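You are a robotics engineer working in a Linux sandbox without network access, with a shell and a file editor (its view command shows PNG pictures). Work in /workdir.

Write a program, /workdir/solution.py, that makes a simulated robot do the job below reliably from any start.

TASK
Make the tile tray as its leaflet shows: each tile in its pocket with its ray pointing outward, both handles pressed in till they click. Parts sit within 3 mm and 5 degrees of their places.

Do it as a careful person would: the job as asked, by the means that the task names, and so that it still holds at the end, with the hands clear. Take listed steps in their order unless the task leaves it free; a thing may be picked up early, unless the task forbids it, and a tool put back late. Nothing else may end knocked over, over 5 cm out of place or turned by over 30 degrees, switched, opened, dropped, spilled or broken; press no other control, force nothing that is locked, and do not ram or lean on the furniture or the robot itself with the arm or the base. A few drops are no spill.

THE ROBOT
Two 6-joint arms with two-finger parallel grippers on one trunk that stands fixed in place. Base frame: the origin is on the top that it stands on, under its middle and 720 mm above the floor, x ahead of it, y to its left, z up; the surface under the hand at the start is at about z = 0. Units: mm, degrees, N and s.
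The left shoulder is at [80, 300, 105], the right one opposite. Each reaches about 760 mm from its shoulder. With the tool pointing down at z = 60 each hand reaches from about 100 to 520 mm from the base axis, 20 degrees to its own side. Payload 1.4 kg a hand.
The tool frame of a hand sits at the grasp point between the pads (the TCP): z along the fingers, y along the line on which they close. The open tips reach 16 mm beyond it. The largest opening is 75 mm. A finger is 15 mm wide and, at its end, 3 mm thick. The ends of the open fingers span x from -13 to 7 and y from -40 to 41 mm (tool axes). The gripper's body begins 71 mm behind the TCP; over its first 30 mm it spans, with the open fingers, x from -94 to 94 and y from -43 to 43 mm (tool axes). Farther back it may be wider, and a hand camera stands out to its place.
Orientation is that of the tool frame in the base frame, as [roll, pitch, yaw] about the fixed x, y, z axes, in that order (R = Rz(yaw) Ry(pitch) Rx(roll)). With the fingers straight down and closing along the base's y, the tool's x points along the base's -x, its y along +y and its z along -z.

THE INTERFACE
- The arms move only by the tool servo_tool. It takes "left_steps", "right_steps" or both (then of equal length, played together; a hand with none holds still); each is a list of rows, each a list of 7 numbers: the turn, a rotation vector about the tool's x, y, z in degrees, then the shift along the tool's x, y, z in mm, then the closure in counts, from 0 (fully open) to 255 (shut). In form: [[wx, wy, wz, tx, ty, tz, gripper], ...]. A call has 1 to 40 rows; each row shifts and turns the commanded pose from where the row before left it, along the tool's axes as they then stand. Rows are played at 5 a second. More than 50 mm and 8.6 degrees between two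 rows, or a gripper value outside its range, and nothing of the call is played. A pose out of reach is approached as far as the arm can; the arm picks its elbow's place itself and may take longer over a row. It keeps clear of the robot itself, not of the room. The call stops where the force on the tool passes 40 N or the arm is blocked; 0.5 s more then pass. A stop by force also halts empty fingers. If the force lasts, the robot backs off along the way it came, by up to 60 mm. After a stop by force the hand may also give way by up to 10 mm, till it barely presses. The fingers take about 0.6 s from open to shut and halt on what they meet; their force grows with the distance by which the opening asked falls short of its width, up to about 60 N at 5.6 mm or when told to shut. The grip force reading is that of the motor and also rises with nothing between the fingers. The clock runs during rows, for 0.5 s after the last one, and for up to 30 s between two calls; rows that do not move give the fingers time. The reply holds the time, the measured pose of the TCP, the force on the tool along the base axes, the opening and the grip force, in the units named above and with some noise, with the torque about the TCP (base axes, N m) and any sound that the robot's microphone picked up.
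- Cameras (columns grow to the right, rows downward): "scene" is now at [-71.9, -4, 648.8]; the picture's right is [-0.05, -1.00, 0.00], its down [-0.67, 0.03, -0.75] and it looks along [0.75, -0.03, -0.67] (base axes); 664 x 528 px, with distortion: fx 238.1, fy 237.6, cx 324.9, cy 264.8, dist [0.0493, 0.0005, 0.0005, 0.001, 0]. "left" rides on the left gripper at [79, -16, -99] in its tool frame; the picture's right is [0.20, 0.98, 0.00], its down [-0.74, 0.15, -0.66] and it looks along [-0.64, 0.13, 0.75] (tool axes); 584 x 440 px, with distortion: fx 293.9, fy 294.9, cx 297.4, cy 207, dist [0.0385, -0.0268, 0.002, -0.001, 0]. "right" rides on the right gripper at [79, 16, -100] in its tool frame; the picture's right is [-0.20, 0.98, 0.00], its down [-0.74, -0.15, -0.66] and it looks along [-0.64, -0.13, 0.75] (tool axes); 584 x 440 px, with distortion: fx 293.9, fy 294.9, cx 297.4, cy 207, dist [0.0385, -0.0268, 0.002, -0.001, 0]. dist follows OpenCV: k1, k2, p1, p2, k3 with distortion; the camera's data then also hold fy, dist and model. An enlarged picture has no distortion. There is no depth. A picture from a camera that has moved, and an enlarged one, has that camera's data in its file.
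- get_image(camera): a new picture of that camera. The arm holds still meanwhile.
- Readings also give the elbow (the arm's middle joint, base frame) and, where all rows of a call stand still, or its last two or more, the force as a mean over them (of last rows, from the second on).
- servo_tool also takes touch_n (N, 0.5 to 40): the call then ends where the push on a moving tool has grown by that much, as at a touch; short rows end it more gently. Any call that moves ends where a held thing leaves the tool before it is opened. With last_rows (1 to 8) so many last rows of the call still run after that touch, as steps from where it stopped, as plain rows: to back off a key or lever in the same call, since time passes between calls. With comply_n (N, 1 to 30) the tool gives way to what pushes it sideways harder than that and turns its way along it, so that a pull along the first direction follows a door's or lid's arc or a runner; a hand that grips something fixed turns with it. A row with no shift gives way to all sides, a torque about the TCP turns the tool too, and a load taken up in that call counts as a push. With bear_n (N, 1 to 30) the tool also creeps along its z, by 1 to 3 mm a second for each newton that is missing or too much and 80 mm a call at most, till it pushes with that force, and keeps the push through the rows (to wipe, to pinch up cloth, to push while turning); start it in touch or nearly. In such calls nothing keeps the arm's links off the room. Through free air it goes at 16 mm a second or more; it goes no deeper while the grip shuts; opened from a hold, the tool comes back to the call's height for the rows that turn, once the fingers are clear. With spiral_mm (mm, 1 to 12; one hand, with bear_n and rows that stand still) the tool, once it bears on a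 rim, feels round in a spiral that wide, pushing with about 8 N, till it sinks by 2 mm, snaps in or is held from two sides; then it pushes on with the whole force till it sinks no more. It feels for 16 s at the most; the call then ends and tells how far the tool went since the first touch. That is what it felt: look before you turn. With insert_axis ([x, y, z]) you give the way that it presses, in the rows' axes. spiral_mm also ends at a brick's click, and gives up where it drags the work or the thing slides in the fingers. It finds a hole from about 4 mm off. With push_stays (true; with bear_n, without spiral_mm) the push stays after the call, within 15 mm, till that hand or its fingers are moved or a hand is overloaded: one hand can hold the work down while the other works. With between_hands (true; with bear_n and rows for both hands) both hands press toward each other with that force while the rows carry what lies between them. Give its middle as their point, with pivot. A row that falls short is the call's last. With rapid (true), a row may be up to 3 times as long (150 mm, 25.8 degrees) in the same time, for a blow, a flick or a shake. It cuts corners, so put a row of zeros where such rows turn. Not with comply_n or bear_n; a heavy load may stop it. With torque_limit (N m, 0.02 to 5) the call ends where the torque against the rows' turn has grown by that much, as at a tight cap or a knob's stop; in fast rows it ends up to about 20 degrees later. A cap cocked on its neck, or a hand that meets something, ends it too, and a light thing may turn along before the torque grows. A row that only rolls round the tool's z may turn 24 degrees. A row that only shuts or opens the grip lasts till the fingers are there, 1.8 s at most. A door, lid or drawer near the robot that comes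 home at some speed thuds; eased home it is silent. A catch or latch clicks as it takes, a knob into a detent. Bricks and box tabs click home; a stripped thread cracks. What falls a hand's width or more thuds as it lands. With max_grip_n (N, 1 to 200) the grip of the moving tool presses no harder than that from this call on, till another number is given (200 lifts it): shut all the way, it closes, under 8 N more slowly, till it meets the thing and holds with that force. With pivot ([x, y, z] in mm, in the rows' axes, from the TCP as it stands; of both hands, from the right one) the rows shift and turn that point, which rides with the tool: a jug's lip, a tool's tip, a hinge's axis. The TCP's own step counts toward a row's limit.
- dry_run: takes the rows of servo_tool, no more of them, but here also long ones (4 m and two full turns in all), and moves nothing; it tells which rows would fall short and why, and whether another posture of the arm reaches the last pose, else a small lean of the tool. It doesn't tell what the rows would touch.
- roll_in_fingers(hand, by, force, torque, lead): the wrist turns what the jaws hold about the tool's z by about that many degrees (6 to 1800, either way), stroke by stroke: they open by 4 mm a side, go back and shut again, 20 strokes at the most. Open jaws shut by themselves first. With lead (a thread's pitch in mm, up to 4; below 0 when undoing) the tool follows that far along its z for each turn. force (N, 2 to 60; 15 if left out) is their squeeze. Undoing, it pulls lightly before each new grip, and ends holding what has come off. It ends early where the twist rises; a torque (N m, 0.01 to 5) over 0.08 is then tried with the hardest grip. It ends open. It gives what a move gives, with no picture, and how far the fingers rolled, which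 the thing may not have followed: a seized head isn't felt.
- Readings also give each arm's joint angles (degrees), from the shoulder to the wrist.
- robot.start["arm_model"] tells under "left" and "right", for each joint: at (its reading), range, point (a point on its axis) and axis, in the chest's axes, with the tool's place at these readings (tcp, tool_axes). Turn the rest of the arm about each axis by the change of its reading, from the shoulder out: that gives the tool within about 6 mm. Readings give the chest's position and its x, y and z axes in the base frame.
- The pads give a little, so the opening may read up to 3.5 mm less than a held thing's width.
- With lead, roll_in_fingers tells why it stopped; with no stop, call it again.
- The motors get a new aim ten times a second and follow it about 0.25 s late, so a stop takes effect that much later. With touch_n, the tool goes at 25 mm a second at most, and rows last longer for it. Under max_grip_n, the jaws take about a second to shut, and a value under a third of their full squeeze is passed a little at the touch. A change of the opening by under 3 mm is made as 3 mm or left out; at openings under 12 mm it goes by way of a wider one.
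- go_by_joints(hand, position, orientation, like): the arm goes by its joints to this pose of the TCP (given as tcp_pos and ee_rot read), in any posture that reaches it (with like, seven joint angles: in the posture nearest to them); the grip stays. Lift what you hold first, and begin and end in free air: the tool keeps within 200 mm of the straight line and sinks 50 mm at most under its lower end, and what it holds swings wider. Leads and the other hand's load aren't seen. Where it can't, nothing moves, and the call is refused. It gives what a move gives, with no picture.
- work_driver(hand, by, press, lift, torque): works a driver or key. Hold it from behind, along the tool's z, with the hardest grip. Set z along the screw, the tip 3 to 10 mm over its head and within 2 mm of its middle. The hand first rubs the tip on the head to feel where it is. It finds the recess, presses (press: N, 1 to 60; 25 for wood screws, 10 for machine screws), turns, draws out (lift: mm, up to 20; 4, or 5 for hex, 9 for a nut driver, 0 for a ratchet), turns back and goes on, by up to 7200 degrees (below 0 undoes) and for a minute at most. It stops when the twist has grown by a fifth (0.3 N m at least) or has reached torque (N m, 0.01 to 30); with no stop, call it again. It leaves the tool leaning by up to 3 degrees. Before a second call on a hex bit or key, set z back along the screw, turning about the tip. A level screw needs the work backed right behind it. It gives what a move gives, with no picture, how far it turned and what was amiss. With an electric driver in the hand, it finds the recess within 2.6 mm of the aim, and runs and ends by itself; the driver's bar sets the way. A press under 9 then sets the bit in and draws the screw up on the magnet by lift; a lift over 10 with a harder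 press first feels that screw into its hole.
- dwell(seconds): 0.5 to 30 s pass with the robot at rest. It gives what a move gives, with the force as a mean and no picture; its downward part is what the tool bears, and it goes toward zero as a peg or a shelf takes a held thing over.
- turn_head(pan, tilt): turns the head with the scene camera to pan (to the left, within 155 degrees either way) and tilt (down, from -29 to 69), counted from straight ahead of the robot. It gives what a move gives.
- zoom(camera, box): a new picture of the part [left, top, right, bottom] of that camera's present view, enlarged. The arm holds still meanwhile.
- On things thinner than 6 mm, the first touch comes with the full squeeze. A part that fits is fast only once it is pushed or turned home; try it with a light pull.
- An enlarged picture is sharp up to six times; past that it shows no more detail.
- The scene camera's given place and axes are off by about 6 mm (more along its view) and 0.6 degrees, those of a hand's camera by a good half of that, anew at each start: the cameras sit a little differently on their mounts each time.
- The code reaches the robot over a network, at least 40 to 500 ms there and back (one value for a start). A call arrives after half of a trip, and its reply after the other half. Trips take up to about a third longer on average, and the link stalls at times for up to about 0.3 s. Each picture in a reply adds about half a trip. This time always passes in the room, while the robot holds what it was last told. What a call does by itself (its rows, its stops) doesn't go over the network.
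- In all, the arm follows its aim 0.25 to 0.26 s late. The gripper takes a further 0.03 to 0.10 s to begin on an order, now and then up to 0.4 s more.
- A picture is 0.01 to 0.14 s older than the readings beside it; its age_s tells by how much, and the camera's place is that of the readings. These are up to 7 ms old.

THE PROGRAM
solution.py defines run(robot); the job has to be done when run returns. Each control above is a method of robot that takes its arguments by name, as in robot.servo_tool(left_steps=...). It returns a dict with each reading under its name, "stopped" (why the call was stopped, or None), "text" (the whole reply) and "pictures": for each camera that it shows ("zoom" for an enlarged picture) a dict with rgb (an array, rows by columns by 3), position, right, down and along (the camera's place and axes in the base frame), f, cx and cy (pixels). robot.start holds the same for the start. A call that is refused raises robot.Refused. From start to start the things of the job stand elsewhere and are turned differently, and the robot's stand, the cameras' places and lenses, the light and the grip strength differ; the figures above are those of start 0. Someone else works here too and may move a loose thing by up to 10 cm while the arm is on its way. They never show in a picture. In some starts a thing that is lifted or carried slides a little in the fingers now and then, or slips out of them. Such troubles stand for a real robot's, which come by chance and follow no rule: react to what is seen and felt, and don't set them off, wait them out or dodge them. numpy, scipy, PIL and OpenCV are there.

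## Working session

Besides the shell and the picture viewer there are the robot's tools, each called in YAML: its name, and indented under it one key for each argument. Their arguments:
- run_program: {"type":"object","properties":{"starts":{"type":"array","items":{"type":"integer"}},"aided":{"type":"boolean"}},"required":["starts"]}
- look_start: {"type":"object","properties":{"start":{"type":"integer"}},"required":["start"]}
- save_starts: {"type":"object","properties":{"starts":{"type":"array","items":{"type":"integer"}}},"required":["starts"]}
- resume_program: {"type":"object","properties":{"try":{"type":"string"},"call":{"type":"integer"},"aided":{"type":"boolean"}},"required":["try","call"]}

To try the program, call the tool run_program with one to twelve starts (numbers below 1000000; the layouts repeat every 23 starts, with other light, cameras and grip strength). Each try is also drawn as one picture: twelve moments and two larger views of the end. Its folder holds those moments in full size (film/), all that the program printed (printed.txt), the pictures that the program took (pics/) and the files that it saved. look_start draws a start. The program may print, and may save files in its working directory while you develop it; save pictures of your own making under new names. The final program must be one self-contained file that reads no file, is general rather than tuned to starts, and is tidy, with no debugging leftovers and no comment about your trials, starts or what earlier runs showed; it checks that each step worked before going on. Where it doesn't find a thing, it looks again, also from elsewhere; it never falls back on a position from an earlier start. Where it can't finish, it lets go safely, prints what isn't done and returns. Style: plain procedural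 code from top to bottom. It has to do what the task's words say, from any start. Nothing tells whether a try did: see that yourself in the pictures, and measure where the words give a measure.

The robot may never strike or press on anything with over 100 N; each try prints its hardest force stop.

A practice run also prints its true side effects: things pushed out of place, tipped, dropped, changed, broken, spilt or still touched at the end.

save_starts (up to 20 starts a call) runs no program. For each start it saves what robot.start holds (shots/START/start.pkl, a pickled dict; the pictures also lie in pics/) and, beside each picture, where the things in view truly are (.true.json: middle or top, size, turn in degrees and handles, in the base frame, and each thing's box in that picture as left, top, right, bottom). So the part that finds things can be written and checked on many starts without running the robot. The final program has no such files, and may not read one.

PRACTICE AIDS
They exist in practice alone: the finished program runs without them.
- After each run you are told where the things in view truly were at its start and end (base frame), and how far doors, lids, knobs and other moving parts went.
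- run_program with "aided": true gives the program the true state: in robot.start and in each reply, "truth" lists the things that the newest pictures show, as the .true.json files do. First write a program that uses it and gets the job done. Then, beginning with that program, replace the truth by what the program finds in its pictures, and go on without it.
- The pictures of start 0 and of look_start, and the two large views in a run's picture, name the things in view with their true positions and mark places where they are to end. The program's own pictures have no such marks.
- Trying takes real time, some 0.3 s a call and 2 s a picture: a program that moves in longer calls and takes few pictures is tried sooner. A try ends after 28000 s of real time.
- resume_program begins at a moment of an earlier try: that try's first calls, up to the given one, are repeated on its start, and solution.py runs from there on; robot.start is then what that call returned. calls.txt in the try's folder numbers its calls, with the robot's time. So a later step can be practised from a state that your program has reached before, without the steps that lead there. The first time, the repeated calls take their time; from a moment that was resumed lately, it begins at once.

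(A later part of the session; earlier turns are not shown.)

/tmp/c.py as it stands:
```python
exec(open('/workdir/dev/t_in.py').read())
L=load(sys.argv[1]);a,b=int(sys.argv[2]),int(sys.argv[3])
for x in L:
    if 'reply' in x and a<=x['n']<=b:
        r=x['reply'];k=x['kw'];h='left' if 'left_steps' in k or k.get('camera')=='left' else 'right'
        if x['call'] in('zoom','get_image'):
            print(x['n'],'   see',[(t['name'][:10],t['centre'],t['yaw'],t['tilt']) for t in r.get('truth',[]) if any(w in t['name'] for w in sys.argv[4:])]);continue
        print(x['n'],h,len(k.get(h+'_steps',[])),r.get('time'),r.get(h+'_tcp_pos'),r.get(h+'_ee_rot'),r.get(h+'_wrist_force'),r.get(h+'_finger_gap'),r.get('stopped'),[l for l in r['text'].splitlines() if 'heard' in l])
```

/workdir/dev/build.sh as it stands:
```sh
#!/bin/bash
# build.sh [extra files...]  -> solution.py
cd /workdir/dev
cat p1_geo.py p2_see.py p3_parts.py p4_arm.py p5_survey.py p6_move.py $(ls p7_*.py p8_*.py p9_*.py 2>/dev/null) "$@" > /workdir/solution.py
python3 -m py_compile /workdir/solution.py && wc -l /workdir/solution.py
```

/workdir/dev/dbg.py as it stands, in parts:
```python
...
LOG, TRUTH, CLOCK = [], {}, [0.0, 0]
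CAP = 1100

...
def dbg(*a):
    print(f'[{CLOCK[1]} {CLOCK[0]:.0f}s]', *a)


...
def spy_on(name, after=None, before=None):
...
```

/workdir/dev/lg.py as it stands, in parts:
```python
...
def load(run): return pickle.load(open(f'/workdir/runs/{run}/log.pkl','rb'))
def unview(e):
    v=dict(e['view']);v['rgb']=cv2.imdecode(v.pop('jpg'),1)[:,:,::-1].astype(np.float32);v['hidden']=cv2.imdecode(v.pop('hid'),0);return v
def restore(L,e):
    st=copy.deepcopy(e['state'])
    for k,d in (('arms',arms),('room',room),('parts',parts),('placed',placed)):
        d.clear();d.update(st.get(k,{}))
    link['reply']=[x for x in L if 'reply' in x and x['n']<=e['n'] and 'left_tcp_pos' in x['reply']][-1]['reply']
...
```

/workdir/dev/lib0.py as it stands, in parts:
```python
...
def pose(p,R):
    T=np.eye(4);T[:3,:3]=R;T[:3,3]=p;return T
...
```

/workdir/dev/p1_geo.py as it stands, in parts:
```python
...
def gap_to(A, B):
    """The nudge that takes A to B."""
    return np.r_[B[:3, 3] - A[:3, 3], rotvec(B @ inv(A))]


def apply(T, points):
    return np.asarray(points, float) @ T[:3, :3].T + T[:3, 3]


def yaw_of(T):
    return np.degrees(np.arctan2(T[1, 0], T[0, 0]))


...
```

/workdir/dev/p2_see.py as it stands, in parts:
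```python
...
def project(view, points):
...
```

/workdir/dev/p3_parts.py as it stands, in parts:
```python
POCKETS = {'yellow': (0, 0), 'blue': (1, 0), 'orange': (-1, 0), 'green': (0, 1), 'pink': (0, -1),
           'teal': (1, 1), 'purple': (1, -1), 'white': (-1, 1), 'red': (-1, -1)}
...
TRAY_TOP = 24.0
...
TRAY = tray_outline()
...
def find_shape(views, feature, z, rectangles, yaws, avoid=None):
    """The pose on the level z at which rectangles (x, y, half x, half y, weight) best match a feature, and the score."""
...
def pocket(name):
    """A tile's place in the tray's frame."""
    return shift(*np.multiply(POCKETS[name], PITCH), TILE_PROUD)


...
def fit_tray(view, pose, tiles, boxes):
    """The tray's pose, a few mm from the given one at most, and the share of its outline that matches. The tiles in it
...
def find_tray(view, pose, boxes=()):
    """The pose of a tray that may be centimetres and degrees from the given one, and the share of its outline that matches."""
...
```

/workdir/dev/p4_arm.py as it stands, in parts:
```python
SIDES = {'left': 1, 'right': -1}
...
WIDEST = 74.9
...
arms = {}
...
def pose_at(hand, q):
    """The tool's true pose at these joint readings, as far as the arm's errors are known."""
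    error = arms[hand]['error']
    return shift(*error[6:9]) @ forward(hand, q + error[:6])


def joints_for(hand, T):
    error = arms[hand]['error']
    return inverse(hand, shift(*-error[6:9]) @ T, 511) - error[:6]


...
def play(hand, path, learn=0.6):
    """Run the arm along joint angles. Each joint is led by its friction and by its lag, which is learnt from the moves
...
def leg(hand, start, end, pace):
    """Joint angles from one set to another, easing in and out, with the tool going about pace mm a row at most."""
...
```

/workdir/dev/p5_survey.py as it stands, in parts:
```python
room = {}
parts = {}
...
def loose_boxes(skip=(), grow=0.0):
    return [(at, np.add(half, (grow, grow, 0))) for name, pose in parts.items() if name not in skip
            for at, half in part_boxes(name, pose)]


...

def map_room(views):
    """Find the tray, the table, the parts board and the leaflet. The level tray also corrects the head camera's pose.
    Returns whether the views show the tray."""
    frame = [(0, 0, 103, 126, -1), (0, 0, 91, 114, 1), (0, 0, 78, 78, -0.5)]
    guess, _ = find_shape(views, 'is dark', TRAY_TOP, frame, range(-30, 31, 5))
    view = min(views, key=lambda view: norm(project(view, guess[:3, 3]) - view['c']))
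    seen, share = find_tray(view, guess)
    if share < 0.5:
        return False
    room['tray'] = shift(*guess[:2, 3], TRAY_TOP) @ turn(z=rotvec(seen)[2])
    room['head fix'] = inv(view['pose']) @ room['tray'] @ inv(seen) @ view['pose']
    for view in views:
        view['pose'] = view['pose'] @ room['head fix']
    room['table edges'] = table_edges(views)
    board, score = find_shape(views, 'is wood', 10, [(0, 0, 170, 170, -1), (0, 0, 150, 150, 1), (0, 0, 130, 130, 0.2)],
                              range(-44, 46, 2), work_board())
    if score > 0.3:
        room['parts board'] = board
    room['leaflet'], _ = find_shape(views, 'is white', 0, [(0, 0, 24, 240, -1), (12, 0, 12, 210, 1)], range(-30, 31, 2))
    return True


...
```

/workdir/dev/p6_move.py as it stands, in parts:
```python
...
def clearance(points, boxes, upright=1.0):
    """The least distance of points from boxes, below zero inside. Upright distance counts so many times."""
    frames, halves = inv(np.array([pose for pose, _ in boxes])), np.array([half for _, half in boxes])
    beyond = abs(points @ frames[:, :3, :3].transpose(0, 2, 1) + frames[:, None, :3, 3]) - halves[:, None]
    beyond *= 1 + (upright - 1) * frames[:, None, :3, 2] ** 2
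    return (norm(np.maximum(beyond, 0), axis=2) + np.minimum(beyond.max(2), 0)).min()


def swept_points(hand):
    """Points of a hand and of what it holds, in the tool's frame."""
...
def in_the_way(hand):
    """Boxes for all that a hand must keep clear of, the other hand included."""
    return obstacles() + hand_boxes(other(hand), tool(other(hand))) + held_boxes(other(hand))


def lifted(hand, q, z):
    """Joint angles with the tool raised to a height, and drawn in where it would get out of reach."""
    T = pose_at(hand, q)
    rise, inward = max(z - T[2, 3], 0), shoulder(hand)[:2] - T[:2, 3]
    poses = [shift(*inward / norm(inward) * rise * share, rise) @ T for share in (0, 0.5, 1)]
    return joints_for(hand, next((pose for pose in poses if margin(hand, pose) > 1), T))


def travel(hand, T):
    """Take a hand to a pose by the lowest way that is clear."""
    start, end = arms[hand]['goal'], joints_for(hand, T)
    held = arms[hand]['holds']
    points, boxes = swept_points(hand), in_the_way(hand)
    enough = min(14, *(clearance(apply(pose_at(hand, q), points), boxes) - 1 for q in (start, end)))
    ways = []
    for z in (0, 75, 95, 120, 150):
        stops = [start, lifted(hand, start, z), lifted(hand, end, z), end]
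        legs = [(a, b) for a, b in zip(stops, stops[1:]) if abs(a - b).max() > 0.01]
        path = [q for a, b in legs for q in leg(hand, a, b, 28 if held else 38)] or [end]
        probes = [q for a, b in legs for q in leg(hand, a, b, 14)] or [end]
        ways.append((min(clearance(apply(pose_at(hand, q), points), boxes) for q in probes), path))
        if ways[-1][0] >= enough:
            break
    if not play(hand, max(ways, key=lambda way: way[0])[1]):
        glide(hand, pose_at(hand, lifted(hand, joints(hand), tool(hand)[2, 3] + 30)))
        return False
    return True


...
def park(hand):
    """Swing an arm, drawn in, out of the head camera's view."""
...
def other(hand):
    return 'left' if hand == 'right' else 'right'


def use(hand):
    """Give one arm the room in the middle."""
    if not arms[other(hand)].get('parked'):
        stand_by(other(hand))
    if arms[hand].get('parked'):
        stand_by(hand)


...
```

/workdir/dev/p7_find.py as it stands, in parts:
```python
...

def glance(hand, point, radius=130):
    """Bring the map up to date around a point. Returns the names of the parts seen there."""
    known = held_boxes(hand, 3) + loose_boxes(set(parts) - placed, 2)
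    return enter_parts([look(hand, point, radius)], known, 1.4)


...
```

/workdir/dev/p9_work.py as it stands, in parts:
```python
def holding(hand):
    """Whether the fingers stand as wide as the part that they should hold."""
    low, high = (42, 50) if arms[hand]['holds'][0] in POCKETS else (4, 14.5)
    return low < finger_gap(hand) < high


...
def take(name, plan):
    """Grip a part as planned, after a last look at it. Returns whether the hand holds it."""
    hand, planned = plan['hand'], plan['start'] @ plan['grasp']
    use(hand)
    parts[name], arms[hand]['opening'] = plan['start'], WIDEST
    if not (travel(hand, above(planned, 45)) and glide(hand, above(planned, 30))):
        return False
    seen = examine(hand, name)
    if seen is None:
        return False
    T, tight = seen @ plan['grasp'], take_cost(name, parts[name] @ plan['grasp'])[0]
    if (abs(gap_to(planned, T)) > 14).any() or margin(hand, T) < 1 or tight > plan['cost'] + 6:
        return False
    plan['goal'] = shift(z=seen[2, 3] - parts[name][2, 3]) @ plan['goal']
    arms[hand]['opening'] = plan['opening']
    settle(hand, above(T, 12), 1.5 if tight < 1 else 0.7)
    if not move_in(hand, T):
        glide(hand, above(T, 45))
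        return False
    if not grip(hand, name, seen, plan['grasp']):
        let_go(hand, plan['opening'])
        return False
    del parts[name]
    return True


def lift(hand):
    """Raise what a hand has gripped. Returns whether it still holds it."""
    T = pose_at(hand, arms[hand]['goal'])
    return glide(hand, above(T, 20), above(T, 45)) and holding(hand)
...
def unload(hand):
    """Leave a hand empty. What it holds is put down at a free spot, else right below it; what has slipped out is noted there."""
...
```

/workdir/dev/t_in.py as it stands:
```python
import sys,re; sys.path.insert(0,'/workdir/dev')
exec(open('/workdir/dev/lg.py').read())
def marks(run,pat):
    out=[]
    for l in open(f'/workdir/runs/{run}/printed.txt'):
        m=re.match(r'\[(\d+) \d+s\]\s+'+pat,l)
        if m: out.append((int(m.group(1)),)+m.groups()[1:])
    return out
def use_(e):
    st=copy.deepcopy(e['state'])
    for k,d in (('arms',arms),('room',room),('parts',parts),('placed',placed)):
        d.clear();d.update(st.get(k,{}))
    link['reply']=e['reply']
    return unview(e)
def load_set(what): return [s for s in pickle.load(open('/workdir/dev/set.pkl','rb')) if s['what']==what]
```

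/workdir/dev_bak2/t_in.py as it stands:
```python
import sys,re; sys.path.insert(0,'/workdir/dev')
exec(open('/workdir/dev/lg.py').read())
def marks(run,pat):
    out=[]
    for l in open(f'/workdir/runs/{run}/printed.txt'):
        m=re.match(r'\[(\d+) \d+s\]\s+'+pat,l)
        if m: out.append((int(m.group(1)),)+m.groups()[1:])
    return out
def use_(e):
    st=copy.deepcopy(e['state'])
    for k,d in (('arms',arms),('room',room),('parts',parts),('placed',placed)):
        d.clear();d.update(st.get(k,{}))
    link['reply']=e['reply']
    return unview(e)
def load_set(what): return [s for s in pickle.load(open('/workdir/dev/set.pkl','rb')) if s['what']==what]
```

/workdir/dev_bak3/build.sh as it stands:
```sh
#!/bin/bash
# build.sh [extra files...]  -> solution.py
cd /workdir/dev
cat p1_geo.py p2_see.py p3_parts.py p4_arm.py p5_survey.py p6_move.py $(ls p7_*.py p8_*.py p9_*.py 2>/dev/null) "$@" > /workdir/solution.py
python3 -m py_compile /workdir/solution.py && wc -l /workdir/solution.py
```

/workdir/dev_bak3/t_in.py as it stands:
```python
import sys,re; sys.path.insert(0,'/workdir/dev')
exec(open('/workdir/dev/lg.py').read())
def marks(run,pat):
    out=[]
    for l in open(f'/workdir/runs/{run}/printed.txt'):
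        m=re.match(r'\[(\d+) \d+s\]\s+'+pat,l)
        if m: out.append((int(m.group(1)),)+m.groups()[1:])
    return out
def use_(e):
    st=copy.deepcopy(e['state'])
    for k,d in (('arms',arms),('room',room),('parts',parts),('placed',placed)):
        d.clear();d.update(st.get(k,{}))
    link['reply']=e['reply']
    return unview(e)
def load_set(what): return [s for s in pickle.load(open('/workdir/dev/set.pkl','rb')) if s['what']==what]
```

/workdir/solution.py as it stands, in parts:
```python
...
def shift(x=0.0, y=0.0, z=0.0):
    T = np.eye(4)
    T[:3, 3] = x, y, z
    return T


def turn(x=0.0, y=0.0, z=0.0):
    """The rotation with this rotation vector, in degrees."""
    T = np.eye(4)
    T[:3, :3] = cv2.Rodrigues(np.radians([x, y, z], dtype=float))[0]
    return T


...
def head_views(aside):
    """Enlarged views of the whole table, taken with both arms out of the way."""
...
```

```bash
cd /workdir; python3 /tmp/c.py 018_start4 474 486 board 'tray frame' holder | cut -c1-330; grep -v "^ *$" runs/018_start4/printed.txt | awk -F'[][ ]' '$2>=455 && $2<=495' | cut -c1-200; ls runs/018_start4
```

```text
474 left 6 1056.6 [377.7, 248.9, 37.0] [175.8, 21.1, -92.6] [1.0, 1.0, 10.1] 47.6 None []
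475 left 7 1058.8 [377.3, 249.2, 37.2] [176.4, 21.0, -92.1] [0.4, 0.5, 11.7] 47.6 None []
476 left 7 1061.1 [377.1, 249.6, 37.3] [176.1, 21.7, -92.6] [2.1, -0.1, 12.7] 47.6 None []
477 left 7 1063.3 [377.1, 249.7, 37.1] [176.1, 21.6, -92.5] [1.8, -1.3, 13.5] 47.3 None []
478 left 7 1065.6 [377.0, 250.3, 36.9] [176.2, 21.8, -92.3] [2.7, 0.4, 13.7] 47.3 None []
479 left 7 1067.8 [376.7, 250.5, 36.9] [176.1, 21.9, -92.2] [1.3, -0.9, 13.3] 47.3 None []
480 left 7 1070.0 [376.8, 250.3, 36.9] [176.3, 22.1, -92.6] [0.3, 1.1, 11.7] 47.3 None []
481 left 7 1072.2 [376.5, 250.5, 36.8] [176.3, 22.1, -92.2] [0.9, -0.1, 12.0] 47.3 None []
482 left 40 1081.3 [232.4, 27.2, 35.1] [-176.3, 20.7, 30.3] [-0.9, 2.7, 0.0] 47.3 None []
483    see [('tray frame', [226.0, 232.0, 17.0], -104.0, 0), ('tile parts', [343.0, -253.0, 5.0], -100.0, 0), ('tile work ', [294.0, 316.0, 11.0], -104.0, 0)]
484 left 4 1083.8 [223.9, 23.6, 17.9] [-175.6, 20.7, 30.4] [0.1, 1.6, 11.9] 47.3 None []
485 left 5 1085.7 [223.4, 23.2, 17.2] [-176.0, 20.7, 30.7] [0.1, 5.6, 21.1] 47.3 None []
486 left 1 1086.9 [219.8, 28.9, 17.9] [-175.2, 20.6, 31.2] [0.0, 6.1, 21.7] 61.5 None []
[456 1020s]   examine left blue [-1.5  2.7  0.8  2.6 -1.3]
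[456 1020s] plan blue [384.6 569.9  17.2] yaw -61 tilt 14 ('left', 'fit', 2.9, 70, array([-0. , -4.1, 10.9]), 18)
[459 1025s]   examine left blue [-0.3 -0.   1.   2.  -0.7]
[469 1047s]   grip True 47.6 [ 6.7  3.1 -7.7  1.4  0.3 -0.6]
[473 1053s]   measure [-1.2 -0.1  0.1  0.3  0.1 -0.2] slid [ 0.6  0.1 -1.9  0.9  0.7 -1.3] off [14.5 -5.6  6.4 -1.5  0.1  1. ] true [15.  -7.   6.6]
[481 1072s]   line_up False
[481 1072s] UNLOAD left blue 47.3
[485 1086s]   let go; lag [3.9 1.8 4.7 1.6 1.4 0.1]
[491 1095s]   examine left blue [-86.4 -14.5   2.4  -0.5   0. ]
[491 1095s] plan blue [224.6  10.5   9.9] yaw 127 tilt 0 ('left', 'fit', 0.0, 70, array([0. , 1.5, 9.5]), 0)
[494 1102s]   examine left blue [-85.3 -15.3   1.8  -0.7   0.2]
calls.txt
film
film.png
log.pkl
pics
printed.txt
solution.py
```

```bash
cd /workdir/dev; python3 - <<'E'
def sub(f,a,b):
    s=open(f).read(); assert s.count(a)==1,(f,a,s.count(a)); open(f,'w').write(s.replace(a,b))
sub('p6_move.py','''    """Take a hand to a pose by the lowest way that is clear."""
    start, end = arms[hand]['goal'], joints_for(hand, T)
    held = arms[hand]['holds']
    points, boxes = swept_points(hand), in_the_way(hand)
    enough = min(14, *(clearance(apply(pose_at(hand, q), points), boxes) - 1 for q in (start, end)))
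    ways = []
    for z in (0, 75, 95, 120, 150):
        stops = [start, lifted(hand, start, z), lifted(hand, end, z), end]
        legs = [(a, b) for a, b in zip(stops, stops[1:]) if abs(a - b).max() > 0.01]
        path = [q for a, b in legs for q in leg(hand, a, b, 28 if held else 38)] or [end]
        probes = [q for a, b in legs for q in leg(hand, a, b, 14)] or [end]
        ways.append((min(clearance(apply(pose_at(hand, q), points), boxes) for q in probes), path))
        if ways[-1][0] >= enough:
            break
    if not play(hand, max(ways, key=lambda way: way[0])[1]):
''','''    """Take a hand to a pose by the lowest way that is clear; only near its two ends may the way be tight."""
    start, end = arms[hand]['goal'], joints_for(hand, T)
    points, boxes = swept_points(hand), in_the_way(hand)
    ends = [(at, clearance(apply(at, points), boxes) - 1) for at in (pose_at(hand, start), pose_at(hand, end))]

    def too_near(pose):
        enough = min(14, *(clear + 0.3 * norm(gap_to(at, pose)) for at, clear in ends))
        return max(enough - clearance(apply(pose, points), boxes), 0)

    ways = []
    for z in (0, 75, 95, 120, 150):
        stops = [start, lifted(hand, start, z), lifted(hand, end, z), end]
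        legs = [(a, b) for a, b in zip(stops, stops[1:]) if abs(a - b).max() > 0.01]
        path = [q for a, b in legs for q in leg(hand, a, b, 28 if arms[hand]['holds'] else 38)] or [end]
        ways.append((sum(too_near(pose_at(hand, q)) ** 3 for a, b in legs for q in leg(hand, a, b, 14)), path))
        if ways[-1][0] < 1:
            break
    if not play(hand, min(ways, key=lambda way: way[0])[1]):
''')
sub('p9_work.py','''    use(hand)
    parts[name], arms[hand]['opening'] = plan['start'], WIDEST
''','''    if planned[1, 3] * SIDES[hand] < -120:
        park(other(hand))
    use(hand)
    parts[name], arms[hand]['opening'] = plan['start'], WIDEST
''')
sub('p5_survey.py','''def map_room(views):
    """Find the tray, the table, the parts board and the leaflet. The level tray also corrects the head camera's pose.
    Returns whether the views show the tray."""
    frame = [(0, 0, 103, 126, -1), (0, 0, 91, 114, 1), (0, 0, 78, 78, -0.5)]
    guess, _ = find_shape(views, 'is dark', TRAY_TOP, frame, range(-30, 31, 5))
    view = min(views, key=lambda view: norm(project(view, guess[:3, 3]) - view['c']))
    seen, share = find_tray(view, guess)
''','''def spot_tray(views):
    """The tray's rough pose in the head's views, and the view that shows it best."""
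    frame = [(0, 0, 103, 126, -1), (0, 0, 91, 114, 1), (0, 0, 78, 78, -0.5)]
    guess, _ = find_shape(views, 'is dark', TRAY_TOP, frame, range(-40, 41, 2))
    return guess, min(views, key=lambda view: norm(project(view, guess[:3, 3]) - view['c']))


def map_room(views):
    """Find the tray, the table, the parts board and the leaflet. The level tray also corrects the head camera's pose.
    Returns whether the views show the tray."""
    guess, view = spot_tray(views)
    seen, share = find_tray(view, guess)
''')
E
cat > /tmp/q8.py <<'E'
exec(open('/workdir/dev/t_in.py').read())
runs=['018_start%d'%k for k in range(6)]+['019_start%d'%k for k in range(4,12)]+['021_start%d'%k for k in (23,29,31,33)]
for run in runs[int(sys.argv[1])::2]:
    L=load(run);hv=[e for e in L if 'view' in e and 'hand' not in e['view']]
    for k in range(0,len(hv),3):
        e=hv[k+2];V=[unview(x) for x in hv[k:k+3]];restore(L,e);T=e['truth']['tray frame']
        if k==0:
            ok=map_room(V);t0=np.array(T['centre'][:2]);r0=room['tray'];print(run,ok,room['tray'][:2,3]-t0,yaw_of(room['tray']),T['yaw']);continue
        guess,view=spot_tray(V)
        tiles=placed&set(POCKETS)
        for n in tiles: parts[n]=room['tray']@pocket(n)
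        move=guess@inv(room['tray']);boxes=[(move@b,h) for b,h in loose_boxes(set(parts)-placed,2.5)]
        seen,share=fit_tray(view,guess,tiles,boxes)
        print('    ',e['n'],len(placed),'true move',T['centre'][:2]-t0,T['yaw']+90,'guess',gap_to(room['tray'],guess)[[0,1,5]],'fit',gap_to(room['tray'],seen),round(share,2))
E
export OMP_NUM_THREADS=1 OPENBLAS_NUM_THREADS=1; time (python3 /tmp/q8.py 0 >/tmp/o0 & python3 /tmp/q8.py 1 >/tmp/o1; wait); cat /tmp/o0 /tmp/o1
```

```text
018_start0 True [-2. -5.] -0.03934036983507843 -90.0
018_start2 True [6. 3.] -0.047319265297707594 -90.0
018_start4 True [  2. -13.] -0.045704183060505096 -90.0
     49 0 true move [0. 0.] 0.0 guess [ 0.    0.   -1.95] fit [-0.5  -0.2   0.75 -0.12 -0.01 -0.07] 0.39
     90 0 true move [0. 0.] 0.0 guess [ 0.    0.   -1.95] fit [-0.22 -0.01  0.14 -0.04 -0.05 -0.06] 0.38
     131 0 true move [0. 0.] 0.0 guess [ 0.    0.   -1.95] fit [-0.11  0.05  0.14 -0.04 -0.02 -0.05] 0.39
     173 0 true move [0. 0.] 0.0 guess [ 0.    0.   -1.95] fit [-0.5  -0.16  0.67 -0.09 -0.01 -0.06] 0.39
     215 0 true move [0. 0.] 0.0 guess [ 0.    0.   -1.95] fit [-0.51 -0.23  0.73 -0.11 -0.02 -0.08] 0.39
     256 0 true move [0. 0.] 0.0 guess [ 0.    0.   -1.95] fit [-0.49 -0.18  0.72 -0.12  0.   -0.08] 0.4
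     298 0 true move [0. 0.] 0.0 guess [ 0.    0.   -1.95] fit [-0.11  0.06  0.17 -0.05 -0.04 -0.05] 0.38
     340 0 true move [0. 0.] 0.0 guess [ 0.    0.   -1.95] fit [-0.24 -0.03  0.24 -0.06 -0.04 -0.06] 0.39
     381 0 true move [0. 0.] 0.0 guess [ 0.    0.   -1.95] fit [-0.38 -0.13  0.61 -0.11 -0.03 -0.08] 0.38
     422 0 true move [0. 0.] 0.0 guess [ 0.    0.   -1.95] fit [-0.43 -0.14  0.6  -0.1  -0.02 -0.07] 0.39
019_start4 True [  2. -13.] -0.045766448546958466 -90.0
     509 10 true move [0. 0.] 0.0 guess [ 0.    0.   -1.95] fit [-0.49 -0.47  0.35 -0.48  0.18 -0.18] 0.46
019_start6 True [  8. -15.] -0.44355592602255733 -90.0
019_start8 True [-6. -5.] -0.2600262727560441 -90.0
019_start10 True [-2.  9.] -0.1733373476083863 -90.0
021_start23 True [ 2. -5.] -0.295712301939179 -90.0
     979 10 true move [0. 0.] 0.0 guess [0.  0.  0.3] fit [ 0.85 -0.18 -0.44  0.08  0.09  0.35] 0.76
021_start31 True [-14.  -5.] -0.3455664610475105 -90.0
     757 10 true move [0. 0.] 0.0 guess [ 4.   -4.    0.34] fit [-0.09 -0.19 -0.13  0.12  0.18  0.35] 0.65
018_start1 True [2. 3.] -0.0823704900277655 -90.0
018_start3 True [ 8. -3.] -0.4719391321329728 -90.0
018_start5 True [-2. -5.] -0.6256449564870601 -90.0
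019_start5 True [-2. -5.] -0.6276152797996595 -90.0
019_start7 True [-6. -5.] -0.1388774996338109 -90.0
019_start9 True [-22.  -9.] 0.075594748284122 -90.0
019_start11 True [-2.  7.] 0.8896240137537794 -90.0
021_start29 True [0. 5.] 0.20586355839072584 -90.0
021_start33 True [-2. -3.] 0.20795020656857047 -90.0
     915 10 true move [ 1. -1.] 0.0 guess [ 4.   -4.   -2.21] fit [ 1.97 -1.15 -1.47 -0.64 -0.01 -0.47] 0.32
     962 10 true move [ 1. -1.] 0.0 guess [ 4.    0.   -0.21] fit [ 2.84 -1.55 -1.2  -0.02 -0.02 -0.03] 0.71
     984 10 true move [ 1. -1.] 0.0 guess [ 4.   -4.   -0.21] fit [ 1.74 -1.   -1.21 -0.03  0.02 -0.01] 0.71
     1031 10 true move [ 1. -1.] 0.0 guess [ 4.    0.   -0.21] fit [ 3.46 -1.5  -2.46 -0.04 -0.2  -0.02] 0.7
real	0m9.193s
user	0m15.831s
sys	0m0.659s
```

```bash
cd /workdir/dev; python3 - <<'E'
def sub(f,a,b):
    s=open(f).read(); assert s.count(a)==1,(f,a,s.count(a)); open(f,'w').write(s.replace(a,b))
sub('p7_find.py','''def glance(hand,''','''def follow_tray():
    """Move the tray on the map, with all that is in it, if the head sees it elsewhere."""
    guess, view = spot_tray(head_views(0))
    if (abs(gap_to(room['tray'], guess)) > (9, 9, 9, 4, 4, 4)).any():
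        seen, _ = fit_tray(view, guess, placed & set(POCKETS), ())
        move = shift(*seen[:2, 3], TRAY_TOP) @ turn(z=yaw_of(seen)) @ inv(room['tray'])
        parts.update({name: move @ parts[name] for name in placed})
        room['tray'] = move @ room['tray']


def glance(hand,''')
sub('p9_work.py','''                return True
            for hand in SIDES:
                unload(hand)
''','''                return True
            if arms['left']['holds'] and holding('left'):
                follow_tray()
            for hand in SIDES:
                unload(hand)
''')
E
cat dbg2.py | head -3; ./build.sh dbg.py; python3 -m pyflakes /workdir/solution.py 2>&1 | head; cat t_plan.py | head -40
```

```text
def short(T):
1857 /workdir/solution.py
python3.13: No module named pyflakes
import time,pickle,sys,glob,json
for f in ('p1_geo','p2_see','p3_parts','p4_arm','p5_survey','p6_move','p7_find','p8_grasp'): exec(open(f'/workdir/dev/{f}.py').read())
np.set_printoptions(precision=1,suppress=True,linewidth=200)
for run in sys.argv[1:]:
    L=pickle.load(open(f'/workdir/runs/{run}/log.pkl','rb'))
    st=L[-1]['state'];arms.update(st['arms']);room.clear();room.update(st['room']);parts.clear();parts.update(st['parts'])
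    for n in list(parts): parts[n]=grounded(n,parts[n])
    for n in parts:
        t=time.time();p=make_plan(n)
        print(run,n,parts[n][:3,3],round(yaw_of(parts[n])),round(tilt_of(parts[n])),p and (p['hand'],p['purpose'],round(p['cost'],1),p['opening'],p['grasp'][:3,3],round(180-tilt_of(p['start']@p['grasp'])),p['goal'][:3,3],round(yaw_of(p['goal']))),round(time.time()-t,1),'s')
```

```bash
cd /workdir/dev; sed -i 's/^CAP = 1100/CAP = 1000/' dbg.py; cat >> dbg2.py <<'E'
spy_on('follow_tray', lambda r: dbg('FOLLOW TRAY', room['tray'][:3, 3], TRUTH['tray frame']['centre']))
spy_on('travel', lambda r, hand, T: r or dbg('  travel failed', hand))
E
./build.sh dbg.py dbg2.py
```

```text
1917 /workdir/solution.py
```

run_program:
  starts: [24,25,26,27,28,30,32,34,46,52,54,56]
  aided: true

```text
start 24: the program ran to its end; ended at 934 s after 609 calls; force stops 0; side effects: none; picture: runs/022_start24/film.png
truly, at the start (base frame, mm): teal tile middle [463.0, 465.0, 15.0], turned 99.0 degrees; purple tile middle [281.0, -464.0, 15.0], turned -105.0 degrees; green tile middle [366.0, -292.0, 15.0], turned 86.0 degrees; yellow tile middle [386.0, 480.0, 12.0], turned -178.0 degrees; pink tile middle [240.0, -182.0, 5.0], turned 172.0 degrees; white tile middle [466.0, 376.0, 15.0], turned -106.0 degrees; orange tile middle [371.0, -420.0, 15.0], turned 164.0 degrees; red tile middle [344.0, 319.0, 15.0], turned -14.0 degrees; tray handle middle [470.0, 230.0, 33.0], turned 0.0 degrees; tray handle middle [485.0, 46.0, 16.0], turned -27.0 degrees; tile work board middle [355.0, 245.0, 11.0], turned -90.0 degrees; tile parts board middle [391.0, -385.0, 5.0], turned -89.0 degrees; tray frame middle [310.0, 147.0, 17.0], turned -90.0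 degrees; tile tray leaflet middle [640.0, 10.0, 133.0], turned -90.0 degrees
truly, at the end (base frame, mm): teal tile middle [364.0, 199.0, 24.0], turned -90.0 degrees; blue tile middle [364.0, 146.0, 24.0], turned -91.0 degrees; purple tile middle [362.0, 94.0, 24.0], turned -90.0 degrees; green tile middle [311.0, 200.0, 24.0], turned -90.0 degrees; yellow tile middle [310.0, 147.0, 24.0], turned 90.0 degrees; pink tile middle [309.0, 95.0, 24.0], turned -90.0 degrees; white tile middle [257.0, 200.0, 24.0], turned -90.0 degrees; orange tile middle [258.0, 148.0, 24.0], turned -90.0 degrees; red tile middle [257.0, 94.0, 24.0], turned -90.0 degrees; tray handle middle [311.0, 245.0, 36.0], turned -91.0 degrees; tray handle middle [310.0, 49.0, 36.0], turned 90.0 degrees; tile parts board middle [391.0, -385.0, 5.0], turned -89.0 degrees

start 25: the program ran to its end; ended at 1045 s after 614 calls; force stops 0; side effects: none; picture: runs/022_start25/film.png
truly, at the start (base frame, mm): teal tile middle [262.0, 405.0, 15.0], turned 94.0 degrees; blue tile middle [411.0, 438.0, 15.0], turned -58.0 degrees; purple tile middle [457.0, -236.0, 15.0], turned 118.0 degrees; green tile middle [266.0, -403.0, 15.0], turned 178.0 degrees; yellow tile middle [462.0, 339.0, 15.0], turned -84.0 degrees; pink tile middle [269.0, -197.0, 15.0], turned -85.0 degrees; white tile middle [498.0, 452.0, 15.0], turned 74.0 degrees; orange tile middle [366.0, -352.0, 15.0], turned 144.0 degrees; red tile middle [286.0, 480.0, 12.0], turned 91.0 degrees; tray handle middle [470.0, 230.0, 33.0], turned 0.0 degrees; tray handle middle [379.0, -174.0, 13.0], turned 90.0 degrees; tile parts board middle [363.0, -340.0, 5.0], turned -90.0 degrees; tile work board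 middle [355.0, 245.0, 11.0], turned -90.0 degrees; tray frame middle [310.0, 147.0, 17.0], turned -90.0 degrees; tile tray leaflet middle [640.0, 10.0, 133.0], turned -90.0 degrees
truly, at the end (base frame, mm): teal tile middle [364.0, 200.0, 24.0], turned -90.0 degrees; blue tile middle [363.0, 148.0, 24.0], turned -90.0 degrees; purple tile middle [363.0, 94.0, 24.0], turned -90.0 degrees; green tile middle [312.0, 200.0, 24.0], turned -90.0 degrees; yellow tile middle [310.0, 147.0, 24.0], turned -90.0 degrees; pink tile middle [312.0, 95.0, 24.0], turned -90.0 degrees; white tile middle [257.0, 200.0, 24.0], turned -90.0 degrees; orange tile middle [258.0, 147.0, 24.0], turned -90.0 degrees; red tile middle [257.0, 95.0, 24.0], turned -90.0 degrees; tray handle middle [311.0, 49.0, 36.0], turned -90.0 degrees; tray handle middle [311.0, 245.0, 36.0], turned -91.0 degrees; tile parts board middle [363.0, -340.0, 5.0], turned -90.0 degrees

start 26: the program ran to its end; ended at 851 s after 561 calls; force stops 0; side effects: none; picture: runs/022_start26/film.png
truly, at the start (base frame, mm): teal tile middle [211.0, 509.0, 15.0], turned 170.0 degrees; blue tile middle [357.0, 497.0, 15.0], turned -17.0 degrees; purple tile middle [279.0, -393.0, 15.0], turned 166.0 degrees; green tile middle [334.0, -303.0, 15.0], turned 21.0 degrees; yellow tile middle [451.0, 446.0, 15.0], turned 149.0 degrees; pink tile middle [431.0, -336.0, 15.0], turned -67.0 degrees; white tile middle [331.0, 408.0, 15.0], turned 163.0 degrees; orange tile middle [400.0, -212.0, 15.0], turned 13.0 degrees; red tile middle [226.0, 377.0, 15.0], turned 12.0 degrees; tray handle middle [353.0, 44.0, 6.0], turned 91.0 degrees; tray handle middle [422.0, 185.0, 16.0], turned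 -82.0 degrees; tile parts board middle [321.0, -327.0, 5.0], turned -94.0 degrees; tile work board middle [305.0, 295.0, 11.0], turned -90.0 degrees; tray frame middle [260.0, 197.0, 17.0], turned -90.0 degrees; tile tray leaflet middle [597.0, 62.0, 133.0], turned -90.0 degrees
truly, at the end (base frame, mm): teal tile middle [315.0, 250.0, 24.0], turned -90.0 degrees; blue tile middle [313.0, 198.0, 24.0], turned -90.0 degrees; purple tile middle [313.0, 143.0, 24.0], turned -90.0 degrees; green tile middle [262.0, 250.0, 24.0], turned -90.0 degrees; yellow tile middle [261.0, 197.0, 24.0], turned 90.0 degrees; pink tile middle [260.0, 144.0, 24.0], turned -90.0 degrees; white tile middle [207.0, 250.0, 24.0], turned -90.0 degrees; orange tile middle [209.0, 198.0, 24.0], turned -90.0 degrees; red tile middle [208.0, 144.0, 24.0], turned -90.0 degrees; tray handle middle [261.0, 295.0, 36.0], turned -91.0 degrees; tray handle middle [261.0, 99.0, 36.0], turned -90.0 degrees; tile parts board middle [321.0, -327.0, 5.0], turned -94.0 degrees

start 27: the program ran to its end; ended at 856 s after 588 calls; force stops 0; side effects: none; picture: runs/022_start27/film.png
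truly, at the start (base frame, mm): teal tile middle [224.0, 582.0, 12.0], turned 5.0 degrees; blue tile middle [384.0, 579.0, 13.0], turned -154.0 degrees; purple tile middle [463.0, -233.0, 15.0], turned -171.0 degrees; green tile middle [284.0, -245.0, 15.0], turned 143.0 degrees; yellow tile middle [516.0, 513.0, 13.0], turned -104.0 degrees; pink tile middle [390.0, -160.0, 15.0], turned 60.0 degrees; white tile middle [365.0, 445.0, 15.0], turned 3.0 degrees; orange tile middle [461.0, -153.0, 15.0], turned 82.0 degrees; red tile middle [276.0, 430.0, 15.0], turned -18.0 degrees; tray handle middle [452.0, 191.0, 23.0], turned -125.0 degrees; tray handle middle [399.0, 26.0, 6.0], turned -148.0 degrees; tile parts board middle [343.0, -253.0, 5.0], turned -100.0 degrees; tile work board middle [355.0, 345.0, 11.0], turned -90.0 degrees; tray frame middle [310.0, 247.0, 17.0], turned -90.0 degrees; order tray middle [430.0, 980.0, 195.0], turned -90.0 degrees
truly, at the end (base frame, mm): teal tile middle [362.0, 300.0, 24.0], turned -90.0 degrees; blue tile middle [363.0, 248.0, 24.0], turned -90.0 degrees; purple tile middle [363.0, 194.0, 24.0], turned -90.0 degrees; green tile middle [309.0, 299.0, 24.0], turned -90.0 degrees; yellow tile middle [309.0, 248.0, 24.0], turned -180.0 degrees; pink tile middle [310.0, 194.0, 24.0], turned -90.0 degrees; white tile middle [257.0, 299.0, 24.0], turned -90.0 degrees; orange tile middle [257.0, 247.0, 24.0], turned -89.0 degrees; red tile middle [257.0, 194.0, 24.0], turned -90.0 degrees; tray handle middle [310.0, 149.0, 36.0], turned -89.0 degrees; tray handle middle [309.0, 345.0, 36.0], turned -90.0 degrees; tile parts board middle [343.0, -253.0, 5.0], turned -100.0 degrees

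start 28: the program ran to its end; ended at 807 s after 570 calls; force stops 0; side effects: none; picture: runs/022_start28/film.png
truly, at the start (base frame, mm): teal tile middle [445.0, 334.0, 15.0], turned 2.0 degrees; blue tile middle [348.0, 481.0, 12.0], turned 93.0 degrees; purple tile middle [352.0, -245.0, 15.0], turned 88.0 degrees; green tile middle [433.0, -345.0, 15.0], turned -89.0 degrees; yellow tile middle [464.0, 422.0, 15.0], turned -93.0 degrees; pink tile middle [225.0, -221.0, 15.0], turned 1.0 degrees; white tile middle [523.0, 268.0, 12.0], turned -132.0 degrees; orange tile middle [456.0, -236.0, 15.0], turned -162.0 degrees; red tile middle [299.0, 343.0, 15.0], turned -30.0 degrees; tray handle middle [426.0, 139.0, 16.0], turned 174.0 degrees; tray handle middle [481.0, -91.0, 6.0], turned 5.0 degrees; tile work board middle [355.0, 245.0, 11.0], turned -90.0 degrees; tile parts board middle [337.0, -326.0, 5.0], turned -92.0 degrees; tray frame middle [310.0, 147.0, 17.0], turned -90.0 degrees; tile tray leaflet middle [640.0, 10.0, 133.0], turned -90.0 degrees
truly, at the end (base frame, mm): teal tile middle [362.0, 200.0, 24.0], turned -90.0 degrees; blue tile middle [363.0, 147.0, 24.0], turned -90.0 degrees; purple tile middle [362.0, 92.0, 24.0], turned -90.0 degrees; green tile middle [309.0, 199.0, 24.0], turned -90.0 degrees; yellow tile middle [309.0, 145.0, 24.0], turned 180.0 degrees; pink tile middle [309.0, 93.0, 24.0], turned -90.0 degrees; white tile middle [257.0, 200.0, 24.0], turned -90.0 degrees; orange tile middle [256.0, 146.0, 24.0], turned -90.0 degrees; red tile middle [257.0, 92.0, 24.0], turned -90.0 degrees; tray handle middle [310.0, 48.0, 36.0], turned -90.0 degrees; tray handle middle [310.0, 244.0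, 36.0], turned -90.0 degrees; tile parts board middle [337.0, -326.0, 5.0], turned -92.0 degrees

start 30: the program ran to its end; ended at 1063 s after 697 calls; force stops 0; side effects: none; picture: runs/022_start30/film.png
truly, at the start (base frame, mm): teal tile middle [299.0, 563.0, 15.0], turned 113.0 degrees; blue tile middle [423.0, 567.0, 15.0], turned -145.0 degrees; purple tile middle [308.0, -160.0, 15.0], turned 106.0 degrees; green tile middle [265.0, -295.0, 15.0], turned -50.0 degrees; yellow tile middle [451.0, 417.0, 15.0], turned -114.0 degrees; pink tile middle [499.0, -141.0, 15.0], turned 78.0 degrees; white tile middle [380.0, 430.0, 15.0], turned 92.0 degrees; orange tile middle [399.0, -282.0, 15.0], turned 172.0 degrees; red tile middle [318.0, 404.0, 15.0], turned 91.0 degrees; tray handle middle [429.0, 203.0, 16.0], turned 175.0 degrees; tray handle middle [441.0, 19.0, 6.0], turned -60.0 degrees; tile work board middle [355.0, 345.0, 11.0], turned -90.0 degrees; tile parts board middle [372.0, -240.0, 5.0], turned -89.0 degrees; tray frame middle [310.0, 247.0, 17.0], turned -90.0 degrees; tile tray leaflet middle [647.0, 116.0, 133.0], turned -90.0 degrees
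truly, at the end (base frame, mm): teal tile middle [364.0, 300.0, 24.0], turned -90.0 degrees; blue tile middle [363.0, 248.0, 24.0], turned -90.0 degrees; purple tile middle [364.0, 194.0, 24.0], turned -90.0 degrees; green tile middle [312.0, 301.0, 24.0], turned -90.0 degrees; yellow tile middle [310.0, 248.0, 24.0], turned 179.0 degrees; pink tile middle [311.0, 195.0, 24.0], turned -90.0 degrees; white tile middle [257.0, 301.0, 24.0], turned -90.0 degrees; orange tile middle [257.0, 248.0, 24.0], turned -91.0 degrees; red tile middle [257.0, 194.0, 24.0], turned -90.0 degrees; tray handle middle [311.0, 150.0, 36.0], turned -90.0 degrees; tray handle middle [311.0, 346.0, 36.0], turned -90.0 degrees; tile parts board middle [372.0, -240.0, 5.0], turned -89.0 degrees

start 32: the program ran to its end; ended at 1180 s after 772 calls; force stops 0; side effects: none; picture: runs/022_start32/film.png
truly, at the start (base frame, mm): teal tile middle [283.0, 386.0, 15.0], turned 99.0 degrees; blue tile middle [394.0, 357.0, 15.0], turned 151.0 degrees; purple tile middle [216.0, -236.0, 15.0], turned -2.0 degrees; green tile middle [478.0, -238.0, 15.0], turned 13.0 degrees; yellow tile middle [492.0, 482.0, 12.0], turned -137.0 degrees; pink tile middle [331.0, -233.0, 15.0], turned -176.0 degrees; white tile middle [498.0, 348.0, 15.0], turned -112.0 degrees; orange tile middle [400.0, -375.0, 15.0], turned -159.0 degrees; red tile middle [271.0, 303.0, 15.0], turned -83.0 degrees; tray handle middle [452.0, 189.0, 16.0], turned -155.0 degrees; tray handle middle [462.0, -55.0, 6.0], turned 111.0 degrees; tile parts board middle [359.0, -319.0, 5.0], turned -91.0 degrees; tile work board middle [355.0, 245.0, 11.0], turned -90.0 degrees; tray frame middle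 [310.0, 147.0, 17.0], turned -90.0 degrees; tile tray leaflet middle [640.0, 10.0, 133.0], turned -90.0 degrees
truly, at the end (base frame, mm): teal tile middle [364.0, 199.0, 24.0], turned -90.0 degrees; blue tile middle [363.0, 147.0, 24.0], turned -90.0 degrees; purple tile middle [364.0, 93.0, 24.0], turned -90.0 degrees; green tile middle [310.0, 199.0, 24.0], turned -90.0 degrees; yellow tile middle [310.0, 147.0, 24.0], turned 180.0 degrees; pink tile middle [312.0, 94.0, 24.0], turned -90.0 degrees; white tile middle [258.0, 200.0, 24.0], turned -90.0 degrees; orange tile middle [258.0, 146.0, 24.0], turned -90.0 degrees; red tile middle [257.0, 93.0, 24.0], turned -90.0 degrees; tray handle middle [311.0, 49.0, 36.0], turned 90.0 degrees; tray handle middle [311.0, 245.0, 36.0], turned -90.0 degrees; tile parts board middle [359.0, -319.0, 5.0], turned -91.0 degrees

start 34: the program ran to its end; ended at 917 s after 628 calls; force stops 0; side effects: none; picture: runs/022_start34/film.png
truly, at the start (base frame, mm): teal tile middle [276.0, 518.0, 15.0], turned 73.0 degrees; blue tile middle [385.0, 586.0, 11.0], turned -9.0 degrees; purple tile middle [405.0, -197.0, 15.0], turned 11.0 degrees; green tile middle [329.0, -255.0, 15.0], turned -93.0 degrees; yellow tile middle [504.0, 443.0, 15.0], turned 31.0 degrees; pink tile middle [459.0, -115.0, 15.0], turned -7.0 degrees; white tile middle [469.0, 525.0, 15.0], turned 175.0 degrees; orange tile middle [320.0, -179.0, 15.0], turned -57.0 degrees; red tile middle [339.0, 426.0, 15.0], turned -55.0 degrees; tray handle middle [492.0, 228.0, 16.0], turned -132.0 degrees; tray handle middle [429.0, 41.0, 6.0], turned 68.0 degrees; tile parts board middle [362.0, -186.0, 5.0], turned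 -87.0 degrees; tile work board middle [355.0, 345.0, 11.0], turned -90.0 degrees; tray frame middle [310.0, 247.0, 17.0], turned -90.0 degrees; order tray middle [430.0, 980.0, 195.0], turned -90.0 degrees
truly, at the end (base frame, mm): teal tile middle [364.0, 300.0, 24.0], turned -90.0 degrees; blue tile middle [363.0, 248.0, 24.0], turned -90.0 degrees; purple tile middle [363.0, 194.0, 24.0], turned -90.0 degrees; green tile middle [312.0, 301.0, 24.0], turned -90.0 degrees; yellow tile middle [311.0, 248.0, 24.0], turned 0.0 degrees; pink tile middle [310.0, 195.0, 24.0], turned -90.0 degrees; white tile middle [257.0, 300.0, 24.0], turned -90.0 degrees; orange tile middle [258.0, 249.0, 24.0], turned -90.0 degrees; red tile middle [258.0, 194.0, 24.0], turned -90.0 degrees; tray handle middle [311.0, 346.0, 36.0], turned -90.0 degrees; tray handle middle [310.0, 150.0, 36.0], turned -90.0 degrees

start 46: the program ran to its end; ended at 949 s after 619 calls; force stops 0; side effects: none; picture: runs/022_start46/film.png
truly, at the start (base frame, mm): teal tile middle [320.0, 428.0, 15.0], turned -151.0 degrees; blue tile middle [395.0, 450.0, 15.0], turned 15.0 degrees; purple tile middle [323.0, -307.0, 15.0], turned -133.0 degrees; green tile middle [295.0, -401.0, 15.0], turned 147.0 degrees; yellow tile middle [502.0, 333.0, 15.0], turned -9.0 degrees; pink tile middle [258.0, -225.0, 15.0], turned 65.0 degrees; white tile middle [499.0, 455.0, 15.0], turned -101.0 degrees; orange tile middle [464.0, -260.0, 15.0], turned 5.0 degrees; red tile middle [403.0, 365.0, 15.0], turned -117.0 degrees; tray handle middle [450.0, 109.0, 23.0], turned 178.0 degrees; tray handle middle [395.0, -163.0, 21.0], turned 96.0 degrees; tile work board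 middle [355.0, 245.0, 11.0], turned -90.0 degrees; tile parts board middle [375.0, -340.0, 5.0], turned -90.0 degrees; tray frame middle [310.0, 147.0, 17.0], turned -90.0 degrees; tile tray leaflet middle [644.0, -14.0, 133.0], turned -91.0 degrees
truly, at the end (base frame, mm): teal tile middle [363.0, 201.0, 24.0], turned -90.0 degrees; blue tile middle [363.0, 148.0, 24.0], turned -90.0 degrees; purple tile middle [363.0, 93.0, 24.0], turned -90.0 degrees; green tile middle [310.0, 200.0, 24.0], turned -90.0 degrees; yellow tile middle [310.0, 147.0, 24.0], turned -90.0 degrees; pink tile middle [310.0, 94.0, 24.0], turned -90.0 degrees; white tile middle [257.0, 200.0, 24.0], turned -89.0 degrees; orange tile middle [257.0, 147.0, 24.0], turned -90.0 degrees; red tile middle [258.0, 93.0, 24.0], turned -90.0 degrees; tray handle middle [310.0, 245.0, 36.0], turned -90.0 degrees; tray handle middle [311.0, 49.0, 36.0], turned -90.0 degrees; tile parts board middle [375.0, -340.0, 5.0], turned -90.0 degrees

start 52: the program ran to its end; ended at 917 s after 612 calls; force stops 0; side effects: none; picture: runs/022_start52/film.png
truly, at the start (base frame, mm): teal tile middle [242.0, 635.0, 11.0], turned -97.0 degrees; blue tile middle [330.0, 565.0, 15.0], turned -177.0 degrees; purple tile middle [231.0, -287.0, 15.0], turned 107.0 degrees; green tile middle [212.0, -171.0, 15.0], turned -71.0 degrees; yellow tile middle [412.0, 478.0, 15.0], turned 167.0 degrees; pink tile middle [165.0, -24.0, 10.0], turned -23.0 degrees; white tile middle [466.0, 589.0, 14.0], turned 126.0 degrees; orange tile middle [422.0, -140.0, 15.0], turned 97.0 degrees; red tile middle [248.0, 458.0, 15.0], turned -87.0 degrees; tray handle middle [415.0, 317.0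, 16.0], turned 86.0 degrees; tray handle middle [378.0, 71.0, 6.0], turned 179.0 degrees; tile parts board middle [306.0, -206.0, 5.0], turned -91.0 degrees; tile work board middle [305.0, 395.0, 11.0], turned -90.0 degrees; tray frame middle [260.0, 297.0, 17.0], turned -90.0 degrees; order tray middle [380.0, 1030.0, 195.0], turned -90.0 degrees
truly, at the end (base frame, mm): teal tile middle [315.0, 350.0, 24.0], turned -90.0 degrees; blue tile middle [314.0, 298.0, 24.0], turned -90.0 degrees; purple tile middle [313.0, 243.0, 24.0], turned -90.0 degrees; green tile middle [262.0, 349.0, 24.0], turned -90.0 degrees; yellow tile middle [261.0, 296.0, 24.0], turned 90.0 degrees; pink tile middle [262.0, 244.0, 24.0], turned -90.0 degrees; white tile middle [207.0, 350.0, 24.0], turned -90.0 degrees; orange tile middle [207.0, 298.0, 24.0], turned -90.0 degrees; red tile middle [208.0, 244.0, 24.0], turned -90.0 degrees; tray handle middle [261.0, 199.0, 36.0], turned -90.0 degrees; tile parts board middle [306.0, -206.0, 5.0], turned -91.0 degrees

start 54: the program ran to its end; ended at 1123 s after 640 calls; force stops 0; side effects: none; picture: runs/022_start54/film.png
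truly, at the start (base frame, mm): teal tile middle [295.0, 515.0, 15.0], turned -94.0 degrees; blue tile middle [387.0, 533.0, 15.0], turned 96.0 degrees; purple tile middle [378.0, -311.0, 15.0], turned 158.0 degrees; green tile middle [324.0, -147.0, 15.0], turned -9.0 degrees; yellow tile middle [485.0, 523.0, 15.0], turned 20.0 degrees; pink tile middle [459.0, -156.0, 15.0], turned 116.0 degrees; white tile middle [345.0, 436.0, 15.0], turned 29.0 degrees; orange tile middle [477.0, -269.0, 15.0], turned 54.0 degrees; red tile middle [501.0, 443.0, 15.0], turned -51.0 degrees; tray handle middle [401.0, 50.0, 6.0], turned 129.0 degrees; tray handle middle [501.0, 407.0, 16.0], turned 66.0 degrees; tile parts board middle [375.0, -240.0, 5.0], turned -90.0 degrees; tile work board middle [355.0, 345.0, 11.0], turned -90.0 degrees; tray frame middle [310.0, 247.0, 17.0], turned -90.0 degrees
truly, at the end (base frame, mm): teal tile middle [362.0, 300.0, 24.0], turned -90.0 degrees; blue tile middle [363.0, 247.0, 24.0], turned -90.0 degrees; purple tile middle [362.0, 193.0, 24.0], turned -90.0 degrees; green tile middle [309.0, 299.0, 24.0], turned -90.0 degrees; yellow tile middle [309.0, 246.0, 24.0], turned 0.0 degrees; pink tile middle [309.0, 193.0, 24.0], turned -90.0 degrees; white tile middle [257.0, 300.0, 24.0], turned -90.0 degrees; orange tile middle [257.0, 248.0, 24.0], turned -90.0 degrees; red tile middle [257.0, 193.0, 24.0], turned -90.0 degrees; tray handle middle [310.0, 149.0, 36.0], turned -90.0 degrees; tray handle middle [310.0, 345.0, 36.0], turned -91.0 degrees; tile parts board middle [375.0, -240.0, 5.0], turned -90.0 degrees

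start 56: the program ran to its end; ended at 842 s after 579 calls; force stops 0; side effects: none; picture: runs/022_start56/film.png
truly, at the start (base frame, mm): teal tile middle [263.0, 468.0, 15.0], turned -154.0 degrees; blue tile middle [367.0, 513.0, 15.0], turned 36.0 degrees; purple tile middle [507.0, -265.0, 15.0], turned 48.0 degrees; green tile middle [462.0, -397.0, 15.0], turned -159.0 degrees; yellow tile middle [498.0, 379.0, 15.0], turned 153.0 degrees; pink tile middle [278.0, -196.0, 15.0], turned -8.0 degrees; white tile middle [361.0, 403.0, 15.0], turned -93.0 degrees; orange tile middle [382.0, -396.0, 15.0], turned -100.0 degrees; red tile middle [281.0, 373.0, 15.0], turned -43.0 degrees; tray handle middle [460.0, 239.0, 16.0], turned 38.0 degrees; tray handle middle [467.0, -5.0, 6.0], turned 57.0 degrees; tile work board middle [355.0, 295.0, 11.0], turned -90.0 degrees; tile parts board middle [403.0, -334.0, 5.0], turned -93.0 degrees; tray frame middle [310.0, 197.0, 17.0], turned -90.0 degrees; tile tray leaflet middle [640.0, 60.0, 133.0], turned -90.0 degrees
truly, at the end (base frame, mm): teal tile middle [363.0, 250.0, 24.0], turned -90.0 degrees; blue tile middle [363.0, 197.0, 24.0], turned -90.0 degrees; purple tile middle [363.0, 143.0, 24.0], turned -90.0 degrees; green tile middle [311.0, 249.0, 24.0], turned -90.0 degrees; yellow tile middle [311.0, 196.0, 24.0], turned 90.0 degrees; pink tile middle [311.0, 144.0, 24.0], turned -90.0 degrees; white tile middle [258.0, 250.0, 24.0], turned -90.0 degrees; orange tile middle [258.0, 197.0, 24.0], turned -90.0 degrees; red tile middle [258.0, 142.0, 24.0], turned -90.0 degrees; tray handle middle [311.0, 98.0, 36.0], turned -90.0 degrees; tray handle middle [310.0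, 294.0, 36.0], turned -90.0 degrees; tile parts board middle [403.0, -334.0, 5.0], turned -93.0 degrees
```

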